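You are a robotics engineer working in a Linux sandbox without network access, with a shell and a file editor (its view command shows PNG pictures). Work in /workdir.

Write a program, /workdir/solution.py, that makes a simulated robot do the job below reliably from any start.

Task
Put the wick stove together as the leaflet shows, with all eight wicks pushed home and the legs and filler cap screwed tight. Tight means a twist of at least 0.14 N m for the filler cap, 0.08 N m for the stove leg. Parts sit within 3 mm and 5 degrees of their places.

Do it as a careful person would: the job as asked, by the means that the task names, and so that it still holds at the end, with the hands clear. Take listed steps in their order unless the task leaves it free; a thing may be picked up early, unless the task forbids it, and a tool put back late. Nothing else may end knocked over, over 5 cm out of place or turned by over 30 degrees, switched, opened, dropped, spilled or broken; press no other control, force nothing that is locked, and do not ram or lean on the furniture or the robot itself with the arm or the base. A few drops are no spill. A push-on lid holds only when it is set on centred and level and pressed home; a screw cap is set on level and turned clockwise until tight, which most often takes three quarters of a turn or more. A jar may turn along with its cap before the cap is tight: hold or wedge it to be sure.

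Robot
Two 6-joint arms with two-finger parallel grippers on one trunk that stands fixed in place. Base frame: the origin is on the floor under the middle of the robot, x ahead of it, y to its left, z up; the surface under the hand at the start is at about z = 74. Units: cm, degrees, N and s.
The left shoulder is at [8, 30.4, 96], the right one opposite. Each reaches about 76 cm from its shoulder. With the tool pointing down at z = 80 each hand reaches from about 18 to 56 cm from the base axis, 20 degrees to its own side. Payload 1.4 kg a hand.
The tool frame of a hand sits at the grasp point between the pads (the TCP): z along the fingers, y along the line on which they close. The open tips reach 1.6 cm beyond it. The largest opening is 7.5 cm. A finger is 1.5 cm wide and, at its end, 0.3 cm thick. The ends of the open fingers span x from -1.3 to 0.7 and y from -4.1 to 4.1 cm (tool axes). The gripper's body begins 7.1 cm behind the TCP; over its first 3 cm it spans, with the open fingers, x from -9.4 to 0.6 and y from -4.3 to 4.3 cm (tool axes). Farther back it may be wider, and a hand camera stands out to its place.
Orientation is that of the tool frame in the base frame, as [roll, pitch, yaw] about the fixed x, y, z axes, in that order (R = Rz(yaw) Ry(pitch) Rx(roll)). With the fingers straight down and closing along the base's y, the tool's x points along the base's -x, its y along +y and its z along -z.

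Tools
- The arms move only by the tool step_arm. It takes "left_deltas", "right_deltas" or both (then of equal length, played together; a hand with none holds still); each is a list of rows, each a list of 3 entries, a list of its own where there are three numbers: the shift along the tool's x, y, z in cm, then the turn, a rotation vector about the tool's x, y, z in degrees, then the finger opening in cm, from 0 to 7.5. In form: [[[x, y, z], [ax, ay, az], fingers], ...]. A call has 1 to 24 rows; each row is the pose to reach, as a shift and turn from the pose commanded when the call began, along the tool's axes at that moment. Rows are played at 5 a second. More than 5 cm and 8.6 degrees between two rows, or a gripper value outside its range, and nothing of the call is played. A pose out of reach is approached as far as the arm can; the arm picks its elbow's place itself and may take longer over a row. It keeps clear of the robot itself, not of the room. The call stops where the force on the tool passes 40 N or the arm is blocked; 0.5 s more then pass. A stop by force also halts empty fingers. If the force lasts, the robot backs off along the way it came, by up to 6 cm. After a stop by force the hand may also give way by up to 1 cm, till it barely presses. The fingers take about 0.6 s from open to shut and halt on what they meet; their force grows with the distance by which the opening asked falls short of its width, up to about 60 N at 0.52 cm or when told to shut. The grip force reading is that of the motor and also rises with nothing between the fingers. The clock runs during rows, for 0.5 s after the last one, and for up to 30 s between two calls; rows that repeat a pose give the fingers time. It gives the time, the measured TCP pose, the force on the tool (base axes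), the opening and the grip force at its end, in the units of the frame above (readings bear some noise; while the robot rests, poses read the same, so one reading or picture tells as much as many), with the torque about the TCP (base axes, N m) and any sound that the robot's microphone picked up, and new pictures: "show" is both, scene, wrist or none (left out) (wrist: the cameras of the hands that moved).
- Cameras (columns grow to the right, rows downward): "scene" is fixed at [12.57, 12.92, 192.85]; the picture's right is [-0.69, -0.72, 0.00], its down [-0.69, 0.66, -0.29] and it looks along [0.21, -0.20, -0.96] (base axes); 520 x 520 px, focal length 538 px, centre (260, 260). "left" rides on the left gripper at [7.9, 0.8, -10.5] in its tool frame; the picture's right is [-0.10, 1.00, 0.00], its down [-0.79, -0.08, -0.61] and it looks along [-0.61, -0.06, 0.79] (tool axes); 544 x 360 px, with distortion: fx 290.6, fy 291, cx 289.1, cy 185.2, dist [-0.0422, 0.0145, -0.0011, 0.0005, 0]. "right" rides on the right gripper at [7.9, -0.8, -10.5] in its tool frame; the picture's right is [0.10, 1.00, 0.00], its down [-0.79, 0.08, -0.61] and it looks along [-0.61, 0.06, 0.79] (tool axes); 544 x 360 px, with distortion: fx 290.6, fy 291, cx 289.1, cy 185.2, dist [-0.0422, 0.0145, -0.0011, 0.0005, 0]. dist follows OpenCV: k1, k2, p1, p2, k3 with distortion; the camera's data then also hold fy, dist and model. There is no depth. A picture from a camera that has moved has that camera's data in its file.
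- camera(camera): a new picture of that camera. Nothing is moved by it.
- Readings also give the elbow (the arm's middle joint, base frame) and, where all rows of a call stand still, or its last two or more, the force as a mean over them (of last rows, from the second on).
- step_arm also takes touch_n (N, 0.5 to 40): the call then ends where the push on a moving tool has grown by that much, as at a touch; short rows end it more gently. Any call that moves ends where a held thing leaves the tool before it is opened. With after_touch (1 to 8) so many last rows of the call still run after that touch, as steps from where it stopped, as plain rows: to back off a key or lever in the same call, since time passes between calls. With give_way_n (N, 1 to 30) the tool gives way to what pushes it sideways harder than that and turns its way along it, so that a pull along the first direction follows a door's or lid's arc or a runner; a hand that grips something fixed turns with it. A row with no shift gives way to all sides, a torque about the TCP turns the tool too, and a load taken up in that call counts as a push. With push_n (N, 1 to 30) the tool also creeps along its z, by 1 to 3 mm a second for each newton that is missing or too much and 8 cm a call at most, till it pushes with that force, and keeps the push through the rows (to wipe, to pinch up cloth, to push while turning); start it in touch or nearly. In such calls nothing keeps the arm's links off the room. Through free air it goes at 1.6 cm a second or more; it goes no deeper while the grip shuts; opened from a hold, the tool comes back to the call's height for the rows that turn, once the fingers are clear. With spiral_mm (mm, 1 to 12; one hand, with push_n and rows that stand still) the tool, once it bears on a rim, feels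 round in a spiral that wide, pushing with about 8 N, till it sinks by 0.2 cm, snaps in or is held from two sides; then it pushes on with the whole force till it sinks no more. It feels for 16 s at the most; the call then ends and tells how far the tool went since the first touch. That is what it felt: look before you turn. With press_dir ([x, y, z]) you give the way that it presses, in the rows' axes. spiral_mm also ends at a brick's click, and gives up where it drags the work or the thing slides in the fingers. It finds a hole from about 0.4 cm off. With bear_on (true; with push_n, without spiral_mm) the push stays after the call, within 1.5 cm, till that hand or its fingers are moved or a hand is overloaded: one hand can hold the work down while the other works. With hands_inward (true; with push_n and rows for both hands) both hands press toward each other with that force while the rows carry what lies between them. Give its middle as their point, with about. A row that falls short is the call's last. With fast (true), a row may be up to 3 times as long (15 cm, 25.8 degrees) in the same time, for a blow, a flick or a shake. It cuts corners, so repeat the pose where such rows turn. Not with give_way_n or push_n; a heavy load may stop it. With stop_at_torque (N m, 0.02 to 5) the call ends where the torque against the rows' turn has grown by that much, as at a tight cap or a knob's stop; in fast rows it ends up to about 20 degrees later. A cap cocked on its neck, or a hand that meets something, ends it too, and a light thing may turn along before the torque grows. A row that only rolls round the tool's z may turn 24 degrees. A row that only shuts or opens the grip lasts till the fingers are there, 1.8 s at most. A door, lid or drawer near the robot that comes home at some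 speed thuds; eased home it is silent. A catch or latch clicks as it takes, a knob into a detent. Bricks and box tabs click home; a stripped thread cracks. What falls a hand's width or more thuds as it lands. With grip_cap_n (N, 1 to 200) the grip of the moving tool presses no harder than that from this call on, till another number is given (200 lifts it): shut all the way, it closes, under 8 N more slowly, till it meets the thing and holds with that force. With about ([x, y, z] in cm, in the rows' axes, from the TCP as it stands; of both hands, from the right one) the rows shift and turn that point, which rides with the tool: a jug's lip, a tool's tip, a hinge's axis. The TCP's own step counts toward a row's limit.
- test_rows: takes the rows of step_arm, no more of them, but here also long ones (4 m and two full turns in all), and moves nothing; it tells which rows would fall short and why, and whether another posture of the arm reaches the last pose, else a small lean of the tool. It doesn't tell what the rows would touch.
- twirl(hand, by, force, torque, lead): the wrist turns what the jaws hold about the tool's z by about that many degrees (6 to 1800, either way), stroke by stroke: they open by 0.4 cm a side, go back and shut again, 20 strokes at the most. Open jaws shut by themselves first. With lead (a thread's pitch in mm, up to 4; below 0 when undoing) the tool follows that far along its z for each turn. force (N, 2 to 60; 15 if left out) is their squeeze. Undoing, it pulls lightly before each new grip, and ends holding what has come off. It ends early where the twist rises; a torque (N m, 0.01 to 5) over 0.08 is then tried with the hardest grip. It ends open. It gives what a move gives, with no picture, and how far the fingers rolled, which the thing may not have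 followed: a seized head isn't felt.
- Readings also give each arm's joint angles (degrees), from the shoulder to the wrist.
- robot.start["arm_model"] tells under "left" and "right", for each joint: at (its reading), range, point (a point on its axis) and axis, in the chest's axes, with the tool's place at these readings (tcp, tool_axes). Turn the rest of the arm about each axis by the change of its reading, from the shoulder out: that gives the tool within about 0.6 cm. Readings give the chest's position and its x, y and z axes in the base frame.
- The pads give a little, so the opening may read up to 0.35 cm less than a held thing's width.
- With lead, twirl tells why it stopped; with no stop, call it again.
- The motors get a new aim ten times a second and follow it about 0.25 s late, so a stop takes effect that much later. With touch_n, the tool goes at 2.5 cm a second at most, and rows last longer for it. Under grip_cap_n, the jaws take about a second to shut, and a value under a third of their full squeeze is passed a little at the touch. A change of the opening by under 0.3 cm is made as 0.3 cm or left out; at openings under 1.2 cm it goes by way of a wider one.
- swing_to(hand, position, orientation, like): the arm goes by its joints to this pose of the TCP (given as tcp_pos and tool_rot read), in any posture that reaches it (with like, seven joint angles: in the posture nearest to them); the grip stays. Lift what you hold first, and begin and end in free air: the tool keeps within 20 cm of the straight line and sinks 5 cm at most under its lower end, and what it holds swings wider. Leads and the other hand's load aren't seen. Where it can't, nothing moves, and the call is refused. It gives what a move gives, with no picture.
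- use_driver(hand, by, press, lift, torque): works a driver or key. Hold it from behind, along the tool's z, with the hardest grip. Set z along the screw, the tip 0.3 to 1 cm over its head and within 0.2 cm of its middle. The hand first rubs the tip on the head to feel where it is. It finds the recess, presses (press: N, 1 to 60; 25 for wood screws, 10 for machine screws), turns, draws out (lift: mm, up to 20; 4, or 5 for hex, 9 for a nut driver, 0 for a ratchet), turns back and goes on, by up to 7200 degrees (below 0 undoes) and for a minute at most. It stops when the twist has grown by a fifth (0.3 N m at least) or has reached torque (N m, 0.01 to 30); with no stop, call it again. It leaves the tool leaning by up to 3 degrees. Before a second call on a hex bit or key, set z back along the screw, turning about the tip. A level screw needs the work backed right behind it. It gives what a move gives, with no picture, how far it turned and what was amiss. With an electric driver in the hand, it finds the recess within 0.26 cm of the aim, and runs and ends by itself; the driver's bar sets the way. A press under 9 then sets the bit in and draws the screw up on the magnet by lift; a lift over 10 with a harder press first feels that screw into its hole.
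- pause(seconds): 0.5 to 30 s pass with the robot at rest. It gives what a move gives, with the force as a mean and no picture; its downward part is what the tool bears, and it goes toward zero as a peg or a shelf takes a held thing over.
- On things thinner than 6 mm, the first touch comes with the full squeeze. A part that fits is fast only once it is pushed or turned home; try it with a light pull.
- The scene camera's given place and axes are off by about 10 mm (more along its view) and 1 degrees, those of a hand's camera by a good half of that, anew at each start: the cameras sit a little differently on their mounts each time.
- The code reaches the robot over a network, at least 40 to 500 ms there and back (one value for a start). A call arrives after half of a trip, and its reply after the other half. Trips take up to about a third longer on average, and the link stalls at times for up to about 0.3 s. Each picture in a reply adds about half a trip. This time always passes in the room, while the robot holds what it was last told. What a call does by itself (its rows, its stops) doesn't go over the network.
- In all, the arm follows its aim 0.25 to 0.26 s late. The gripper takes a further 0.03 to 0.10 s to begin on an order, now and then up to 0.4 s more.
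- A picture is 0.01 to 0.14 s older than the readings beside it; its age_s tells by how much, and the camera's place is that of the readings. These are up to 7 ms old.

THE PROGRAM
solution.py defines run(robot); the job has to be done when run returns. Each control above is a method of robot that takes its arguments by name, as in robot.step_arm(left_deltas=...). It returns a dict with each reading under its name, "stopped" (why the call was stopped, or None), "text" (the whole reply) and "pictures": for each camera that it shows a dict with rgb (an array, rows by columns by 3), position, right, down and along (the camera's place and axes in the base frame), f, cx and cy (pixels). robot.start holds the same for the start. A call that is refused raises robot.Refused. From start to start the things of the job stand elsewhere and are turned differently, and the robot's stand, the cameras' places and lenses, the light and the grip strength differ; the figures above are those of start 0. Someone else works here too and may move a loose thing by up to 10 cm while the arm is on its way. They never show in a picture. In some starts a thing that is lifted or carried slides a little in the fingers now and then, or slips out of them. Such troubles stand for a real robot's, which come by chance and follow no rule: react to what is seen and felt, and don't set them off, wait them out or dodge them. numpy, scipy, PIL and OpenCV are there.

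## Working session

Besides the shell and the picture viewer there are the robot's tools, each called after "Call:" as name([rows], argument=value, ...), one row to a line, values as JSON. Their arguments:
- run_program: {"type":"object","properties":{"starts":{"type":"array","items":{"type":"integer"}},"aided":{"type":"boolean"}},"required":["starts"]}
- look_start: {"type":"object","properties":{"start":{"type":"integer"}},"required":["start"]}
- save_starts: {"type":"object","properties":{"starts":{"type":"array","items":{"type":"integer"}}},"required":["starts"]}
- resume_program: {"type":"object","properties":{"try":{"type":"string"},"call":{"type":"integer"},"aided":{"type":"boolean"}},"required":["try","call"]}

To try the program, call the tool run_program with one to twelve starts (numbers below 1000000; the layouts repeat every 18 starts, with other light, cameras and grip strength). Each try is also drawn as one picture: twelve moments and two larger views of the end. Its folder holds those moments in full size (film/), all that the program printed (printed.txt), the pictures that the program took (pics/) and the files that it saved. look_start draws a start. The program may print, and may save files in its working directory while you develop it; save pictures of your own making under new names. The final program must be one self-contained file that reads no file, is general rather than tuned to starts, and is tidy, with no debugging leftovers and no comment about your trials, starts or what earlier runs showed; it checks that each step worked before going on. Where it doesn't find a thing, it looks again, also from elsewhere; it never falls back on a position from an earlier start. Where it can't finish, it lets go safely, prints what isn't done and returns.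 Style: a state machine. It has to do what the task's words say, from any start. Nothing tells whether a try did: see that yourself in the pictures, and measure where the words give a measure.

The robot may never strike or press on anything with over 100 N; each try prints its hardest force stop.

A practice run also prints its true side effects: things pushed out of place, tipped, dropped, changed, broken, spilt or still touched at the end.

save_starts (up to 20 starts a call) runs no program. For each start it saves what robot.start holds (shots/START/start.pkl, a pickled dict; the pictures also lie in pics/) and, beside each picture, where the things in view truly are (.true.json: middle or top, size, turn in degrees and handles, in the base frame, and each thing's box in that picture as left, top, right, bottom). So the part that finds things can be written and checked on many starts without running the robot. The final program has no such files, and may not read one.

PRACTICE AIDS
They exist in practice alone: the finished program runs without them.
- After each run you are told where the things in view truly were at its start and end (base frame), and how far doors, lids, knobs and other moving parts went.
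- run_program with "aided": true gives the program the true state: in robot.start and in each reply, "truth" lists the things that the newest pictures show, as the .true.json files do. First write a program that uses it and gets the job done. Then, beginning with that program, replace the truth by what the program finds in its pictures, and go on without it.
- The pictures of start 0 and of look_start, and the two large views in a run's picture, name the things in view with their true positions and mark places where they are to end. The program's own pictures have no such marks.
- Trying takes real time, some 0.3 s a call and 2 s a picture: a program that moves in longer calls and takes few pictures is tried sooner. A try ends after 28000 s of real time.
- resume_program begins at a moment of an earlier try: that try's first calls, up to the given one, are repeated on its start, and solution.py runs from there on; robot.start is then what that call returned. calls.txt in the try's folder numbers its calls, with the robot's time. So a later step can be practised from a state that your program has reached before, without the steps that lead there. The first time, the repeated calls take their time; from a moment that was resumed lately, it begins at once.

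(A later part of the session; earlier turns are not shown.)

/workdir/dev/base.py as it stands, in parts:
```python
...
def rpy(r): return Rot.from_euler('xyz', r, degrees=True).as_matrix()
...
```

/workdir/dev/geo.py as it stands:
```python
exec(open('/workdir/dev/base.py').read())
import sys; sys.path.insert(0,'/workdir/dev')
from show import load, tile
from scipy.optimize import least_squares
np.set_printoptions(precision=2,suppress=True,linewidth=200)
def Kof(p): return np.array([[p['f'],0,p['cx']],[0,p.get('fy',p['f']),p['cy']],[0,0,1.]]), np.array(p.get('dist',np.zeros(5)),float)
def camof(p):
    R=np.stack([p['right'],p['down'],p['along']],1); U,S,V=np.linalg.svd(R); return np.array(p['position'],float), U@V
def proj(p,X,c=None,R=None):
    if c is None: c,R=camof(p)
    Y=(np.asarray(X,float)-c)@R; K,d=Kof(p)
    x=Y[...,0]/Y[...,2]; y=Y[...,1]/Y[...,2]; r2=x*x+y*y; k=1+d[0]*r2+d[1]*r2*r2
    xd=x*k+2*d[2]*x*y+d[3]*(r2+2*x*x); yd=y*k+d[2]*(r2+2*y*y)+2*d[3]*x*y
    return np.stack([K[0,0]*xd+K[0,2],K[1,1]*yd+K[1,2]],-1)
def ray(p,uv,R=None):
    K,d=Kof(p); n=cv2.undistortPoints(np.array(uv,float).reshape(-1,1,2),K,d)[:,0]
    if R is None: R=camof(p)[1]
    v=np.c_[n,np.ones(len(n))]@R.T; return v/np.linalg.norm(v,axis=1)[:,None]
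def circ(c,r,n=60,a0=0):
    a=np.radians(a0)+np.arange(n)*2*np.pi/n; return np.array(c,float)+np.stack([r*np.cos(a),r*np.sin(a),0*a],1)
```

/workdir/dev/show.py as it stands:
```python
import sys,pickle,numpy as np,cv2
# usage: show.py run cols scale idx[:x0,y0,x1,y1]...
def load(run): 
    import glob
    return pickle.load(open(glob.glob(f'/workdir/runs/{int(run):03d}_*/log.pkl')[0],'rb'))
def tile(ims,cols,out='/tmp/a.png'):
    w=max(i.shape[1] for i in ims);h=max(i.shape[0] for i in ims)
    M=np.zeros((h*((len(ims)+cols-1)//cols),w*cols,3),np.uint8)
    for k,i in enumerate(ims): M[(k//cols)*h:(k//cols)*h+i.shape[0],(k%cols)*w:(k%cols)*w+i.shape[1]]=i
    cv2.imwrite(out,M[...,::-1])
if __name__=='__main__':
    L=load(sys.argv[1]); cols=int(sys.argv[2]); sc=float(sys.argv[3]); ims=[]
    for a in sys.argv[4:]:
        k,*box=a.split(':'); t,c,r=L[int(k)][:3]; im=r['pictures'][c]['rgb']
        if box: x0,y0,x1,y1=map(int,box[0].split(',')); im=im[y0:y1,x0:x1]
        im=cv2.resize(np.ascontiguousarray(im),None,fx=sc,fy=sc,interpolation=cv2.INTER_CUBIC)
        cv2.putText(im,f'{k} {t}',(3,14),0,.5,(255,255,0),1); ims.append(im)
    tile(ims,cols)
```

View /tmp/b.png

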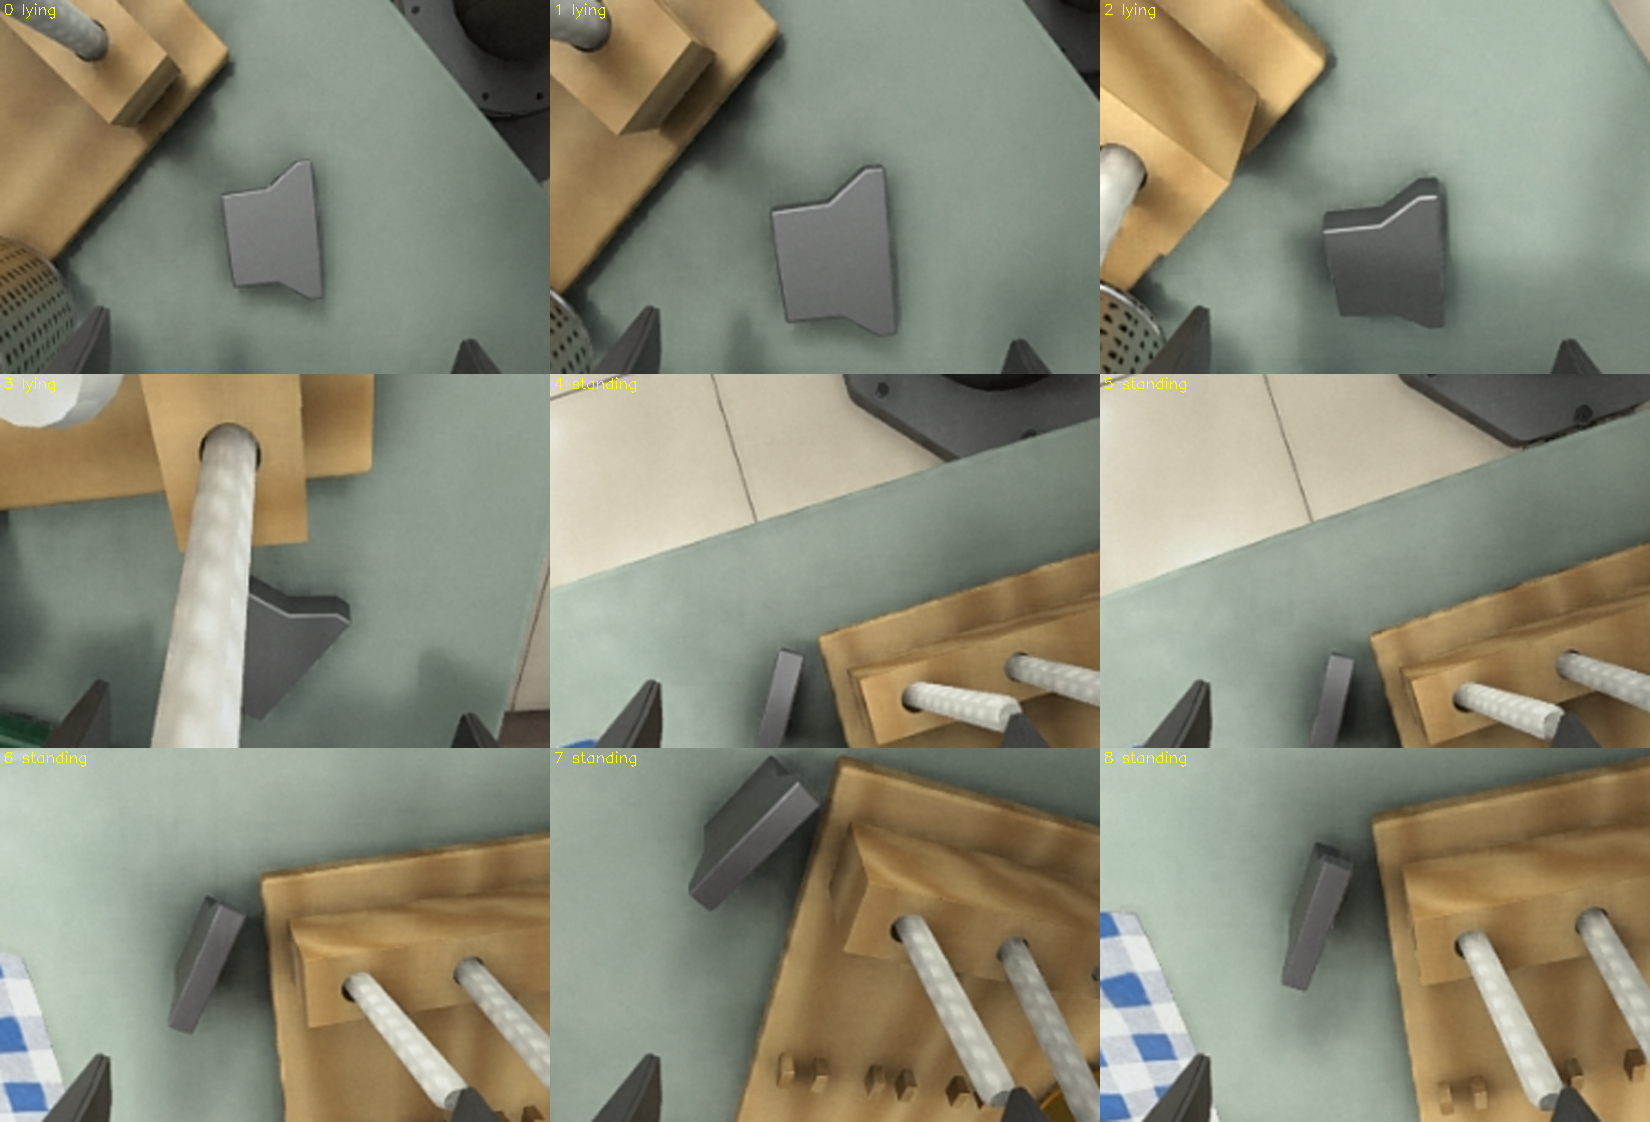

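View /tmp/a.png

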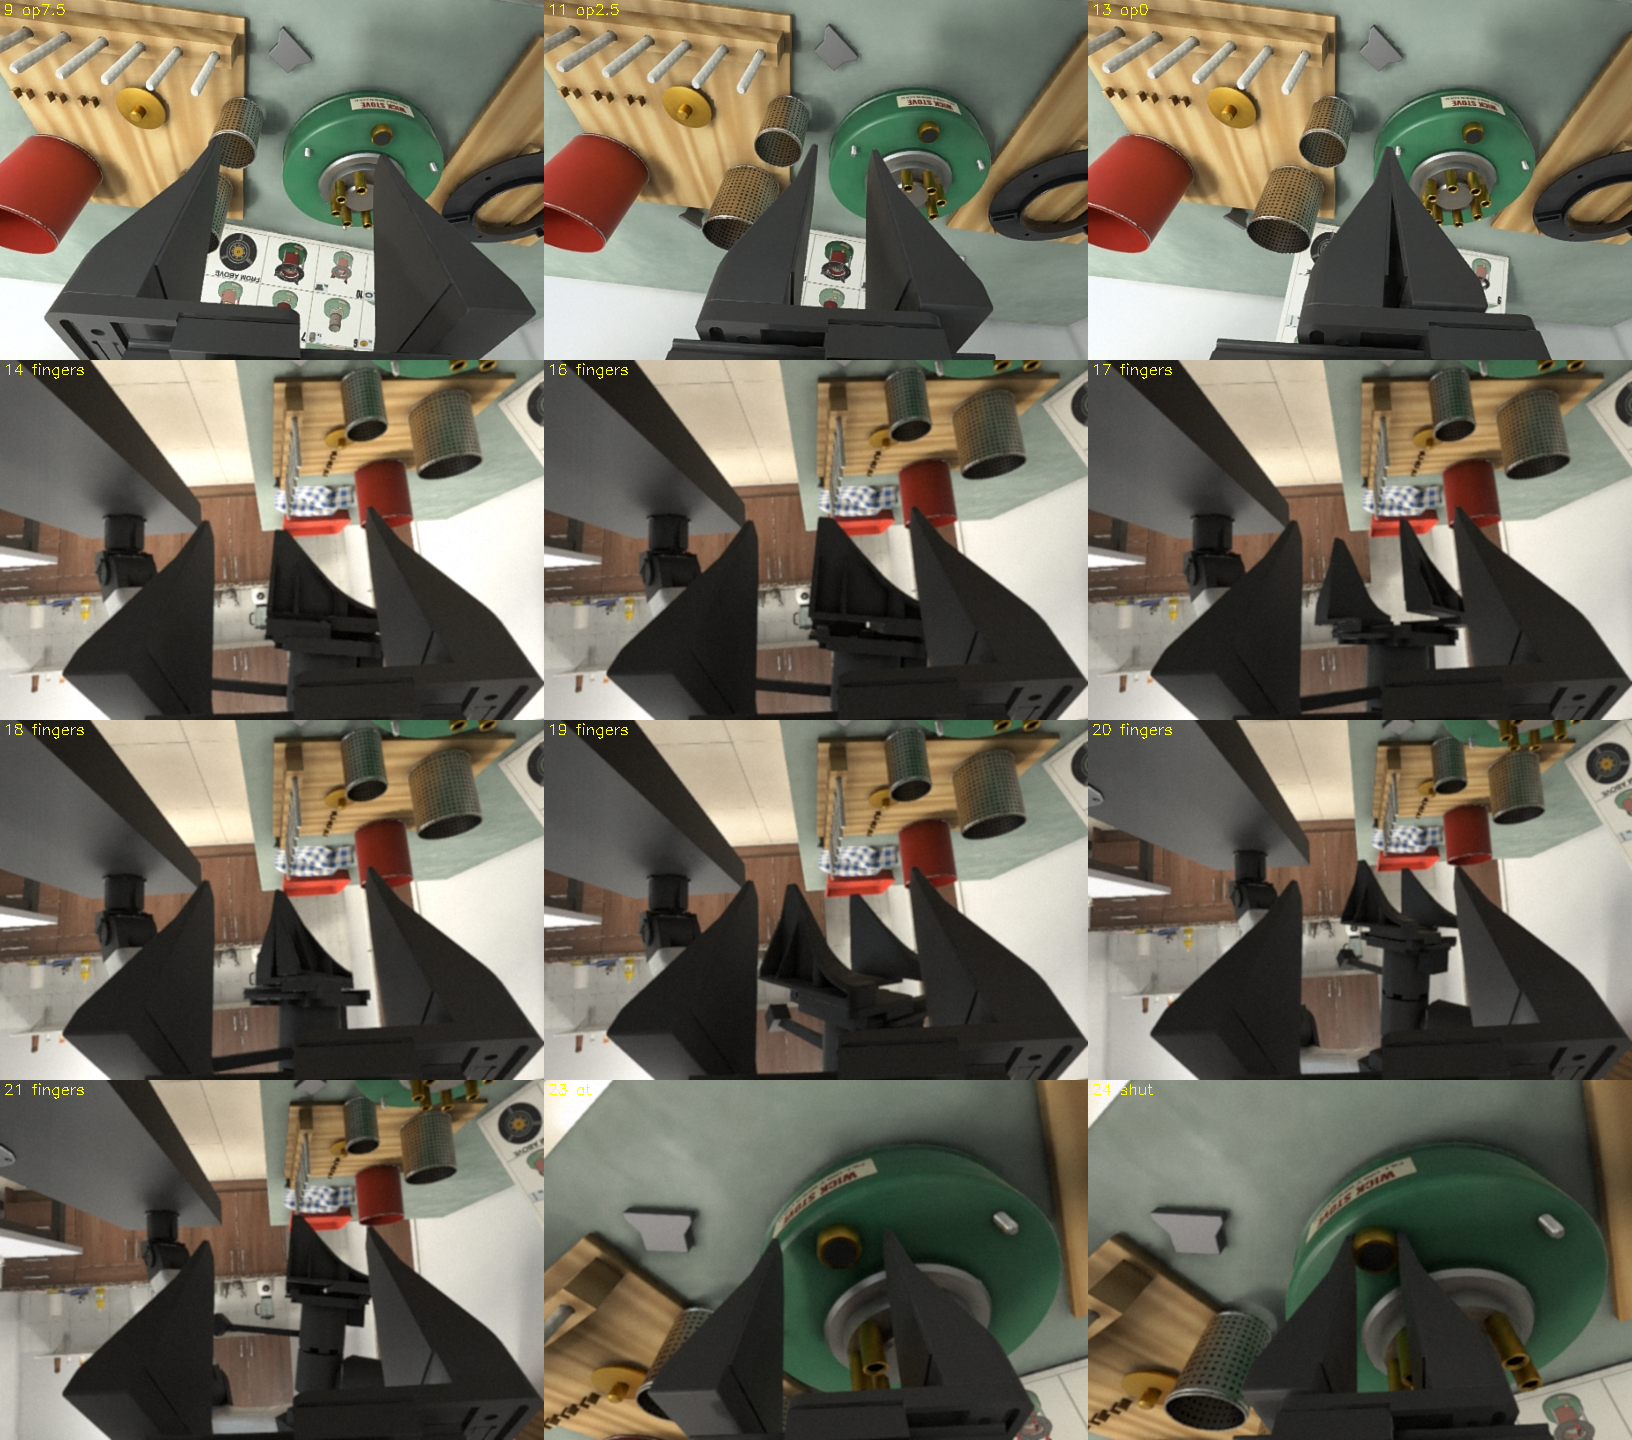

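```bash
cd /workdir; cat > /tmp/t.py <<'E'
exec(open('/workdir/dev/geo.py').read())
L=load(5); ims=[]
def gam(im,g=.55): return (255*(im/255.)**g).astype(np.uint8)
for k,(x0,y0) in ((14,(240,140)),(16,(240,140)),(21,(250,115))):
    t,c,r=L[k]; p=r['pictures'][c]; sc=3.6
    im=cv2.resize(gam(p['rgb'][y0:y0+150,x0:x0+150]),None,fx=sc,fy=sc,interpolation=cv2.INTER_CUBIC)
    P,Q=np.array(r['right_tcp_pos']),rpy(r['right_tool_rot']); o=r['right_opening']/2
    for x in range(-9,2):
        for z in range(-9,3):
            u=(proj(p,P+Q@[x,o,z])-[x0,y0]+.5)*sc; cv2.circle(im,tuple(u.astype(int)),3 if x==0 and z==0 else 1,(255,255,0),-1)
    ims.append(im)
for k,(x0,y0) in ((9,(130,130)),(12,(230,130)),(13,(230,130))):
    t,c,r=L[k]; p=r['pictures'][c]
    ims.append(cv2.resize(gam(p['rgb'][y0:y0+150,x0:x0+150]),None,fx=sc,fy=sc,interpolation=cv2.INTER_CUBIC))
tile(ims,3)
E
python3 /tmp/t.py
```

```text
(no output)
```

View /tmp/a.png

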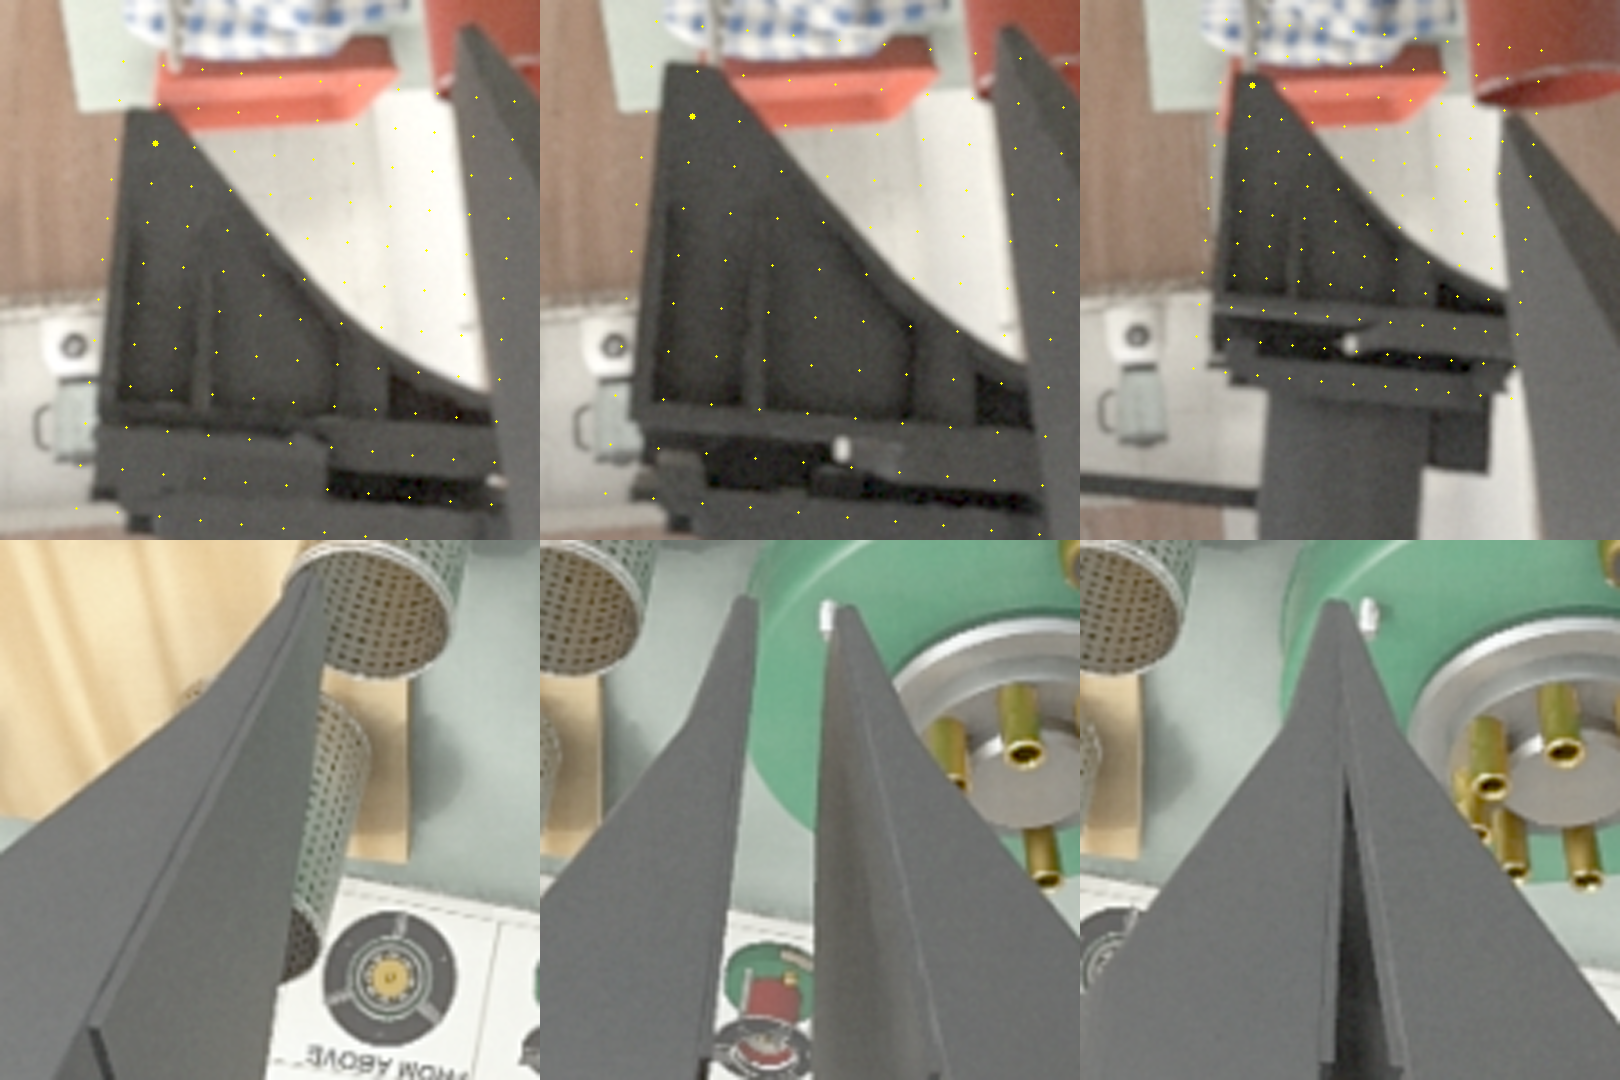

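```bash
cd /workdir
mkdir -p src; cat > src/10_geometry.py <<'E'
"""Puts a wick stove together with two arms, guided by the scene camera and the hand cameras.

Every part is a small 3D model whose edges are fitted to the pictures. The tank serves as the
target on which the arms are calibrated, and each part is steered onto its seat by eye.
Units: cm, degrees, N. Poses are 4 x 4 matrices in the robot's base frame.
"""
import itertools

import cv2
import numpy as np
from scipy.optimize import least_squares
from scipy.spatial.transform import Rotation

# ---------------------------------------------------------------------------------------------
# Poses
# ---------------------------------------------------------------------------------------------

UP = np.array([0.0, 0.0, 1.0])
TABLE = 74.0
BOARD = 75.0


def sind(a):
    return np.sin(np.radians(a))


def cosd(a):
    return np.cos(np.radians(a))


def heading(v):
    return float(np.degrees(np.arctan2(v[1], v[0])))


def wrap(angle, period=360.0):
    return (angle + period / 2) % period - period / 2


def norm(v):
    return np.linalg.norm(v, axis=-1)


def unit(v):
    v = np.asarray(v, float)
    return v / np.maximum(norm(v), 1e-9)[..., None]


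def rot_x(a):
    c, s = cosd(a), sind(a)
    return np.array([[1, 0, 0], [0, c, -s], [0, s, c]])


def rot_y(a):
    c, s = cosd(a), sind(a)
    return np.array([[c, 0, s], [0, 1, 0], [-s, 0, c]])


def rot_z(a):
    c, s = cosd(a), sind(a)
    return np.array([[c, -s, 0], [s, c, 0], [0, 0, 1]])


def from_rotvec(w):
    return cv2.Rodrigues(np.radians(np.asarray(w, float)))[0]


def to_rotvec(R):
    return Rotation.from_matrix(R[:3, :3]).as_rotvec(degrees=True)


def turn_onto(a, b):
    """The smallest rotation that takes direction a to direction b."""
    axis = np.cross(a, b)
    return from_rotvec(unit(axis) * np.degrees(np.arctan2(norm(axis), np.dot(a, b))))


def pose(p=(0, 0, 0), R=None):
    T = np.eye(4)
    T[:3, 3] = p
    if R is not None:
        T[:3, :3] = R
    return T


def inverse(T):
    return pose(-T[:3, :3].T @ T[:3, 3], T[:3, :3].T)


def apply(T, X):
    return np.asarray(X, float) @ T[:3, :3].T + T[:3, 3]


def about(point, R):
    """The motion that turns by R about a point."""
    point = np.asarray(point, float)
    return pose(point - R @ point, R)


def shifted(T, by):
    return pose(by) @ T


def raised(T, by):
    return shifted(T, by * UP)


def between(A, B, share):
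    turn = to_rotvec(B[:3, :3] @ A[:3, :3].T)
    return pose(A[:3, 3] + share * (B[:3, 3] - A[:3, 3]), from_rotvec(share * turn) @ A[:3, :3])


def gap(A, B):
    """Distance and angle between two poses."""
    return float(norm(A[:3, 3] - B[:3, 3])), float(norm(to_rotvec(A[:3, :3] @ B[:3, :3].T)))


def tilt(T):
    return float(np.degrees(np.arccos(np.clip(T[2, 2], -1, 1))))


def polar(radius, angle, z=0.0):
    return np.array([radius * cosd(angle), radius * sind(angle), z])


FINGERS_DOWN = np.diag([-1.0, 1.0, -1.0])


def tool_rotation(yaw, pitch=0.0):
    """The tool looking towards yaw, its fingers leaning forward by pitch and closing level."""
    return rot_z(yaw) @ rot_y(-pitch) @ FINGERS_DOWN


# ---------------------------------------------------------------------------------------------
# Arm kinematics
# ---------------------------------------------------------------------------------------------

MIRROR = {"right": 1.0, "left": -1.0}
UPPER_ARM, FOREARM, ELBOW_BEND, WRIST_LINK = 26.40, 25.22, 13.76, 7.44
WRIST_IN_TOOL = np.array([-4.41, 0.0, -16.59])
JOINT_LOW = np.array([-148.0, -88.0, 2.0, -88.0, 2.0, -118.0])
JOINT_HIGH = np.array([173.0, 118.0, 175.0, 88.0, 178.0, 118.0])


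def arm_root(side):
    return np.array([6.0, -30.0 * MIRROR[side], 96.0])


def bearing(side, point):
    return heading(np.asarray(point[:2]) - arm_root(side)[:2])


def arm_points(side, q):
    """Shoulder, elbow, end of the forearm and wrist centre for the joint angles q."""
    slopes = np.array([q[1], q[1] + q[2] - ELBOW_BEND, q[1] + q[2] + q[3]])
    lengths = np.array([UPPER_ARM, FOREARM, WRIST_LINK])
    out = 2.0 + np.r_[0.0, np.cumsum(lengths * sind(slopes))]
    height = np.r_[0.0, np.cumsum(lengths * cosd(slopes))]
    yaw = MIRROR[side] * q[0]
    return arm_root(side) + np.stack([out * cosd(yaw), out * sind(yaw), height], 1)


def forward(side, q):
    m = MIRROR[side]
    R = (rot_z(m * q[0]) @ rot_y(q[1] + q[2] + q[3] - 180) @ rot_x(m * (90 - q[4]))
         @ rot_z(-m * q[5]) @ FINGERS_DOWN)
    return pose(arm_points(side, q)[3] - R @ WRIST_IN_TOOL, R)


def backward(side, T):
    """Joint angles for a tool pose, and their leeway in degrees (below 0: out of reach)."""
    m = MIRROR[side]
    wrist = apply(T, WRIST_IN_TOOL) - arm_root(side)
    yaw = heading(wrist)
    M = rot_z(-yaw) @ T[:3, :3] @ FINGERS_DOWN
    slope = 180 + np.degrees(np.arctan2(M[0, 2], M[2, 2]))
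    lean = np.degrees(np.arcsin(np.clip(-M[1, 2], -1, 1)))
    roll = np.degrees(np.arctan2(M[1, 0], M[1, 1]))
    out = np.hypot(wrist[0], wrist[1]) - 2.0 - WRIST_LINK * sind(slope)
    height = wrist[2] - WRIST_LINK * cosd(slope)
    span = np.hypot(out, height)
    cosine = (span ** 2 - UPPER_ARM ** 2 - FOREARM ** 2) / (2 * UPPER_ARM * FOREARM)
    bend = np.degrees(np.arccos(np.clip(cosine, -1, 1)))
    shoulder = np.degrees(np.arctan2(out, height)
                          - np.arctan2(FOREARM * sind(bend), UPPER_ARM + FOREARM * cosd(bend)))
    elbow = bend + ELBOW_BEND
    q = np.array([m * yaw, shoulder, elbow, slope - shoulder - elbow, 90 - m * lean, -m * roll])
    stretch = 5.0 * (UPPER_ARM + FOREARM - 0.3 - span)
    return q, float(min((q - JOINT_LOW).min(), (JOINT_HIGH - q).min(), stretch))


E
cat > src/20_vision.py <<'E'
# ---------------------------------------------------------------------------------------------
# Shapes and their edges in a picture
# ---------------------------------------------------------------------------------------------

# Materials. At an edge, the one listed first tells which change of colour to look for.
FINGER, HOLE, RED, GREEN, BRASS, COTTON, IRON, WOOD, STEEL, INSIDE, RIM, CAST, NOTHING = range(13)
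CONTRAST = {HOLE: (-0.6, -0.4, 0.0), RED: (0.6, -1.0, 0.0), GREEN: (-1.0, 0.9, 0.0),
            BRASS: (0.45, 0.35, -1.0), COTTON: (-0.35, 0.0, 1.0), IRON: (-0.5, -0.5, 0.0),
            WOOD: (1.0, -0.3, -0.7)}


def contrast_table():
    table = np.zeros((NOTHING + 1, NOTHING + 1, 3), np.float32)
    for a, b in itertools.combinations(range(NOTHING + 1), 2):
        table[a, b] = (-1.0, 0.5, 0.5) if (a, b) == (GREEN, BRASS) else CONTRAST.get(a, 0.0)
        table[b, a] = -table[a, b]
    return table


EDGE_CONTRAST = contrast_table()


class Shape:
    """Turned surfaces with axes along z, and flat faces, each of some material."""

    def __init__(self, step=0.3):
        self.step = step
        self.cones = np.zeros((0, 8))
        self.triangles = np.zeros((0, 3, 3))
        self.triangle_material = np.zeros(0, int)
        self.creases = np.zeros((0, 6))

    def turned(self, profile, material, at=(0, 0), inner=None):
        """Adds the surface of a profile of (radius, z), listed from the foot up and inwards."""
        for (r0, z0), (r1, z1) in zip(profile, profile[1:]):
            z1 += 1e-3 * (z0 == z1)
            row = [at[0], at[1], r0, z0, r1, z1, material, material if inner is None else inner]
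            self.cones = np.vstack([self.cones, row])
        for r, z in profile:
            if r > 0:
                count = int(np.clip(2 * np.pi * r / self.step, 14, 100))
                a = np.arange(count) * 360.0 / count
                ring = np.stack([at[0] + r * cosd(a), at[1] + r * sind(a), z + 0 * a,
                                 -sind(a), cosd(a), 0 * a], 1)
                self.creases = np.vstack([self.creases, ring])
        return self

    def face(self, corners, material):
        """Adds a flat face; all of it must be in sight from its first corner."""
        P = np.array(corners, float)
        fan = [[P[0], P[i], P[i + 1]] for i in range(1, len(P) - 1)]
        self.triangles = np.concatenate([self.triangles, fan])
        self.triangle_material = np.r_[self.triangle_material, [material] * len(fan)]
        for a, b in zip(P, np.roll(P, -1, 0)):
            count = int(np.clip(round(norm(b - a) / self.step), 1, 40))
            share = (np.arange(count)[:, None] + 0.5) / count
            line = np.c_[a + share * (b - a), np.tile(unit(b - a), (count, 1))]
            self.creases = np.vstack([self.creases, line])
        self.creases = self.creases[np.unique(self.creases[:, :3].round(3), axis=0, return_index=True)[1]]
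        return self

    def loft(self, sections, material):
        """Adds the solid that joins cross-sections with equally many corners."""
        self.face(sections[0], material).face(sections[-1], material)
        for A, B in zip(sections, sections[1:]):
            for i in range(len(A)):
                self.face([A[i - 1], A[i], B[i], B[i - 1]], material)
        return self

    def box(self, low, high, material, T=np.eye(4)):
        plan = [(low[0], low[1]), (high[0], low[1]), (high[0], high[1]), (low[0], high[1])]
        return self.loft([apply(T, [(x, y, z) for x, y in plan]) for z in (low[2], high[2])], material)

    def cast(self, eye, rays):
        """Distance to, and material of, what each ray meets first."""
        depths, materials = [np.full((len(rays), 1), 1e6)], [np.full((len(rays), 1), NOTHING)]
        if len(self.cones):
            cx, cy, r0, z0, r1, z1, outer, inner = self.cones.T
            slope = (r1 - r0) / (z1 - z0)
            ox, oy, r = eye[0] - cx, eye[1] - cy, r0 + slope * (eye[2] - z0)
            dx, dy, dz = rays[:, :1], rays[:, 1:2], rays[:, 2:]
            a = dx * dx + dy * dy - (slope * dz) ** 2
            b = ox * dx + oy * dy - r * slope * dz
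            square = b * b - a * (ox * ox + oy * oy - r * r)
            root = np.sqrt(np.maximum(square, 0))
            for sign, material in ((-1, outer), (1, inner)):
                t = (sign * root - b) / a
                z = eye[2] + t * dz
                depths.append(np.where((square > 0) & (t > 0) & ((z - z0) * (z - z1) <= 0), t, np.inf))
                materials.append(np.broadcast_to(material.astype(int), t.shape))
        if len(self.triangles):
            V = self.triangles - eye
            normals = np.cross(V, np.roll(V, -1, 1))
            volume = (V[:, 0] * normals[:, 1]).sum(1)
            sides = np.einsum("rk,tek->ert", rays, normals * np.sign(volume)[:, None, None])
            depths.append(np.where(sides.min(0) >= 0, np.abs(volume) / (sides.sum(0) + 1e-12), np.inf))
            materials.append(np.broadcast_to(self.triangle_material, depths[-1].shape))
        depths, materials = np.hstack(depths), np.hstack(materials)
        first = np.arange(len(rays)), depths.argmin(1)
        return depths[first], materials[first]

    def outline(self, eye):
        """Points and directions of all creases and of the turned surfaces' flanks."""
        lines = [self.creases]
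        for cx, cy, r0, z0, r1, z1, _, _ in self.cones:
            count = int(abs(z1 - z0) / self.step)
            slope = (r1 - r0) / (z1 - z0)
            cosine = (r0 + slope * (eye[2] - z0)) / np.hypot(eye[0] - cx, eye[1] - cy)
            if count == 0 or abs(cosine) >= 1:
                continue
            share = (np.arange(count)[:, None] + 0.5) / count
            for sign in (-1, 1):
                a = heading(eye - (cx, cy, 0)) + sign * np.degrees(np.arccos(cosine))
                foot, top = polar(r0, a, z0), polar(r1, a, z1)
                lines.append(np.c_[(cx, cy, 0) + foot + share * (top - foot),
                                   np.tile(unit(top - foot), (count, 1))])
        lines = np.vstack(lines)
        return lines[:, :3], lines[:, 3:]


class Body:
    """A shape at a pose."""

    def __init__(self, shape, T):
        self.shape, self.T = shape, T

    @property
    def place(self):
        return self.T[:3, 3]

    def cast(self, eye, rays):
        return self.shape.cast(apply(inverse(self.T), eye), rays @ self.T[:3, :3])


class Shot:
    """A picture, the pose T of its camera, and the robot's own parts that show in it."""

    def __init__(self, picture, T=None, fingers=()):
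        self.rgb = cv2.GaussianBlur(np.asarray(picture["rgb"], np.float32), (0, 0), 0.7)
        self.focal = np.array([picture["f"], picture.get("fy", picture["f"])], float)
        self.centre = np.array([picture["cx"], picture["cy"]], float)
        self.lens = np.array(picture.get("dist", np.zeros(5)), float)
        self.size = np.array(self.rgb.shape[1::-1])
        self.T = stated_camera(picture) if T is None else T
        self.fingers = [(f.shape, inverse(self.T) @ f.T) for f in fingers]
        light = cv2.GaussianBlur(self.rgb.mean(2), (0, 0), 4)[..., None] + 40
        self.slopes = [cv2.Sobel(self.rgb, cv2.CV_32F, *d) * 20 / light for d in ((1, 0), (0, 1))]

    @property
    def eye(self):
        return self.T[:3, 3]

    def own_parts(self):
        return [Body(shape, self.T @ T) for shape, T in self.fingers]

    def project(self, X):
        Y = apply(inverse(self.T), X)
        depth = np.maximum(Y[..., 2], 0.1)
        x, y = Y[..., 0] / depth, Y[..., 1] / depth
        k1, k2, p1, p2, _ = self.lens
        r2 = x * x + y * y
        gain = 1 + k1 * r2 + k2 * r2 * r2
        bent = np.stack([x * gain + 2 * p1 * x * y + p2 * (r2 + 2 * x * x),
                         y * gain + 2 * p2 * x * y + p1 * (r2 + 2 * y * y)], -1)
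        return bent * self.focal + self.centre

    def rays(self, pixels):
        flat = (np.asarray(pixels, float).reshape(-1, 1, 2) - self.centre) / self.focal
        flat = cv2.undistortPoints(flat, np.eye(3), self.lens)[:, 0] if len(flat) else flat[:, 0]
        return unit(np.c_[flat, np.ones(len(flat))]) @ self.T[:3, :3].T

    def on_level(self, pixels, z):
        rays = self.rays(pixels)
        return self.eye + rays * ((z - self.eye[2]) / rays[:, 2])[:, None]

    def shows(self, pixels, margin=3):
        return ((pixels > margin) & (pixels < self.size - 1 - margin)).all(-1)

    def edge_strength(self, pixels, normals, contrast):
        """How well the picture at pixels [edge, trial] shows each edge's change of colour."""
        sx, sy = (sample(s, pixels) for s in self.slopes)
        across = sx * normals[:, None, :1] + sy * normals[:, None, 1:]
        known = np.abs(contrast).sum(1)[:, None] > 0
        return np.where(known, (across * contrast[:, None]).sum(-1), 0.6 * norm(across))


def stated_camera(picture):
    U, _, Vt = np.linalg.svd(np.stack([picture["right"], picture["down"], picture["along"]], 1))
    return pose(picture["position"], U @ Vt)


def sample(image, pixels):
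    """Image values at pixels [n, m, 2]; 0 outside the image."""
    pixels = np.clip(pixels, -9, 9999).astype(np.float32)
    return cv2.remap(image, pixels[..., 0], pixels[..., 1], cv2.INTER_LINEAR)


def cast_all(bodies, eye, rays):
    depths, materials = (np.array(v) for v in zip(*[b.cast(eye, rays) for b in bodies]))
    first = depths.argmin(0), np.arange(len(rays))
    return depths[first], materials[first]


class Edges:
    """The points at which some bodies should show an edge in a shot."""

    def __init__(self, shot, bodies, others=()):
        self.shot = shot
        scene = [*bodies, *others, *shot.own_parts()]
        outlines = [(b.T, *b.shape.outline(apply(inverse(b.T), shot.eye))) for b in bodies]
        X = np.vstack([apply(T, points) for T, points, _ in outlines])
        along = np.vstack([directions @ T[:3, :3].T for T, _, directions in outlines])
        keep = shot.shows(shot.project(X))
        X, along = X[keep], along[keep]
        keep = cast_all(scene, shot.eye, unit(X - shot.eye))[0] > norm(X - shot.eye) - 0.06
        X, along = X[keep], along[keep]
        pixels = shot.project(X)
        normals = unit((shot.project(X + 0.01 * along) - pixels)[:, ::-1] * (1, -1))
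        probes = pixels + np.array([-1.6, -0.1, 0.1, 1.6])[:, None, None] * normals
        m = cast_all(scene, shot.eye, shot.rays(probes))[1].reshape(4, -1)
        keep = (m[0] == m[1]) & (m[2] == m[3]) & (m[1] != m[2])
        if shot.fingers:
            keep &= m.min(0) != FINGER
        self.X, self.normals = X[keep], normals[keep]
        self.contrast = EDGE_CONTRAST[m[2], m[1]][keep]

    def __len__(self):
        return len(self.X)

    def scores(self, pixels):
        """Mean clipped edge strength for trial places pixels [edge, trial]."""
        return np.clip(self.shot.edge_strength(pixels, self.normals, self.contrast), -10, 25).mean(0)

    def best_shift(self, reach):
        """The shift of the whole outline in the picture that matches best."""
        steps = np.arange(-reach, reach + 1, 2.0 if reach > 12 else 1.0)
        shifts = np.stack(np.meshgrid(steps, steps), -1).reshape(-1, 2)
        scores = self.scores(self.shot.project(self.X)[:, None] + shifts)
        return shifts[np.argmax(scores * (1 - 0.1 * (norm(shifts) / reach) ** 2))]

    def search(self, pixels, reach):
        """The strongest edge near each of the pixels along its normal: place and strength."""
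        steps = np.arange(-reach - 0.5, reach + 0.51, 0.5)
        trials = pixels[:, None] + steps[:, None] * self.normals[:, None]
        strength = self.shot.edge_strength(trials, self.normals, self.contrast)
        i = np.clip((strength * np.exp(-0.5 * (steps / reach) ** 2)).argmax(1), 1, len(steps) - 2)
        a, b, c = (strength[np.arange(len(i)), i + k] for k in (-1, 0, 1))
        offset = steps[i] + 0.5 * np.clip(0.5 * (a - c) / np.minimum(a - 2 * b + c, -1e-6), -1, 1)
        return pixels + offset[:, None] * self.normals, b


class Fit:
    """The outcome of a fit: the motion that it made, and how well the edges then agree."""

    def __init__(self, motion, agreement, points):
        self.motion, self.agreement, self.points = motion, agreement, points

    def good(self, agreement=0.5, points=15):
        return self.agreement >= agreement and self.points >= points


def fit(shots, bodies, spread, others=(), frame=None, jump=0, reaches=(5, 3.5, 2.5, 2, 2)):
    """Moves the bodies together till their edges lie on those in the shots.

    spread: how far they may be off, as three shifts along and three turns about frame's axes.
    jump: how far off they may be in the pictures, in pixels, if more than the first reach.
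    """
    frame = pose(bodies[0].place) if frame is None else frame
    start = [b.T for b in bodies]
    spread, x = np.asarray(spread, float), np.zeros(6)
    motion, agreement, count = np.eye(4), 0.0, 0
    for turn, reach in enumerate(reaches):
        if turn in (0, 1, 3):
            sets = [e for e in (Edges(s, bodies, others) for s in shots) if len(e) >= 4]
            local = [apply(inverse(motion @ frame), e.X) for e in sets]
        if not sets:
            return Fit(motion, 0.0, 0)
        targets, weights = [], []
        for e, P in zip(sets, local):
            shift = e.best_shift(jump) if jump and turn == 0 else 0.0
            found, strength = e.search(e.shot.project(apply(motion @ frame, P)) + shift, reach)
            targets.append(found)
            weights.append(np.clip((strength - 2) / 10, 0, 1) / max(1.0, len(e) / 60))
        weights = np.concatenate(weights)
        for inner in range(4):
            F = motion @ frame
            rows, errors = [], []
            for e, P, found in zip(sets, local, targets):
                X = apply(F, P)
                pixels = e.shot.project(X)
                pull = np.stack([((e.shot.project(X + 0.01 * axis) - pixels) * e.normals).sum(1) / 0.01
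                                 for axis in F[:3, :3].T], 1)
                rows.append(np.c_[pull, np.radians(np.cross(P, pull))])
                errors.append(((found - pixels) * e.normals).sum(1))
            J, errors = np.vstack(rows), np.concatenate(errors)
            tolerance = max(0.8, reach / 4) + (jump if turn == inner == 0 else 0)
            w = weights / (1 + (errors / tolerance) ** 2) / 0.7 ** 2
            x += np.linalg.solve(J.T @ (J * w[:, None]) + np.diag(spread ** -2),
                                 J.T @ (w * errors) - x / spread ** 2)
            motion = frame @ pose(x[:3], from_rotvec(x[3:])) @ inverse(frame)
        for b, T in zip(bodies, start):
            b.T = motion @ T
        count = len(errors)
        agreement = float(np.mean((np.abs(errors) < 1.2) & (weights > 0.25 * weights.max())))
    return Fit(motion, agreement, count)


E
cat > dev/lib.py <<'E'
import glob,pickle,sys,os,time,json
for f in sorted(glob.glob('/workdir/src/*.py')): exec(compile(open(f).read(),f,'exec'))
sys.path.insert(0,'/workdir/dev')
from show import load, tile
np.set_printoptions(precision=2,suppress=True,linewidth=200)
def start_of(s): return pickle.load(open(f'/workdir/shots/{s}/start.pkl','rb'))
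def read_pose(r,h): return pose(r[h+'_tcp_pos'],Rotation.from_euler('xyz',r[h+'_tool_rot'],degrees=True).as_matrix())
def draw(shot,bodies,others=(),sc=2,box=None,allp=False,label='',gamma=1.0):
    im=cv2.resize((255*(np.clip(shot.rgb,0,255)/255)**gamma).astype(np.uint8),None,fx=sc,fy=sc,interpolation=cv2.INTER_CUBIC)
    P=np.zeros((0,2))
    if bodies:
        if allp:
            X=np.vstack([apply(b.T,b.shape.outline(apply(inverse(b.T),shot.eye))[0]) for b in bodies])
            X=X[cast_all([*bodies,*others,*shot.own_parts()],shot.eye,unit(X-shot.eye))[0]>norm(X-shot.eye)-.06]
        else: X=Edges(shot,bodies,others).X
        P=shot.project(X)
        for u in P: cv2.circle(im,tuple(((u+.5)*sc).astype(int)),1,(255,0,255),-1)
    if box is not None:
        if len(box)==2:
            c=(P.min(0)+P.max(0))/2 if len(P) else shot.size/2
            x0=int(np.clip(c[0]-box[0]/2,0,shot.size[0]-box[0])); y0=int(np.clip(c[1]-box[1]/2,0,shot.size[1]-box[1])); box=(x0,y0,x0+box[0],y0+box[1])
        im=np.ascontiguousarray(im[int(box[1]*sc):int(box[3]*sc),int(box[0]*sc):int(box[2]*sc)])
    cv2.putText(im,str(label),(3,14),0,.5,(255,255,0),1)
    return im
E
cat > /tmp/t.py <<'E'
exec(open('/workdir/dev/lib.py').read())
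def finger(g,s):
    lv=[(g['zt'],g['xb0'],0,g['t0']),(g['z1'],g['xb1'],0,g['t1']),(-3.0,g['xb2'],g['g2'],g['t1']+(g['t2']-g['t1'])*(g['z1']+3)/(g['z1']+6.3)),(-6.3,-7.5,.3,g['t2'])]
    xf=g['xf']
    return Shape(.2).loft([[(xf,s*i,z),(xf,s*o,z),(xb,s*(i+.2),z),(xb,s*i,z)] for z,xb,i,o in lv],FINGER)
g=dict(zt=1.0,xf=.6,xb0=-.45,t0=.2,z1=-1.2,xb1=-1.8,t1=.55,xb2=-3.0,g2=.1,t2=2.7)
def fingers(g,op): return [Body(finger(g,s),pose([0,s*op/2,0])) for s in (-1,1)]
L=load(5); V=[]
for k in (9,10,11,12,13):
    r=L[k][2]; p=r['pictures']['right']; V.append((0,Shot(p,inverse(read_pose(r,'right'))@stated_camera(p)),r['right_opening']))
ims=[]
for i in (0,2,4):
    _,s,op=V[i]; B=fingers(g,op); ims.append(draw(s,B,sc=1,label='raw'))
for i in (0,2,4):
    _,s,op=V[i]; B=fingers(g,op); f=fit([s],B,[.5,.5,.5,.5,.5,.5],frame=s.T,jump=25); print(f.agreement,f.points,f.motion[:3,3],to_rotvec(f.motion)); ims.append(draw(s,B,sc=1))
tile(ims,3)
E
python3 /tmp/t.py
```

```text
0.38362068965517243 232 [0.57 0.36 0.31] [0.27 0.87 0.2 ]
0.6135458167330677 251 [0.58 0.36 0.27] [-0.01  0.57  0.55]
0.5563380281690141 142 [0.53 0.42 0.08] [-0.18  0.93  0.05]
```

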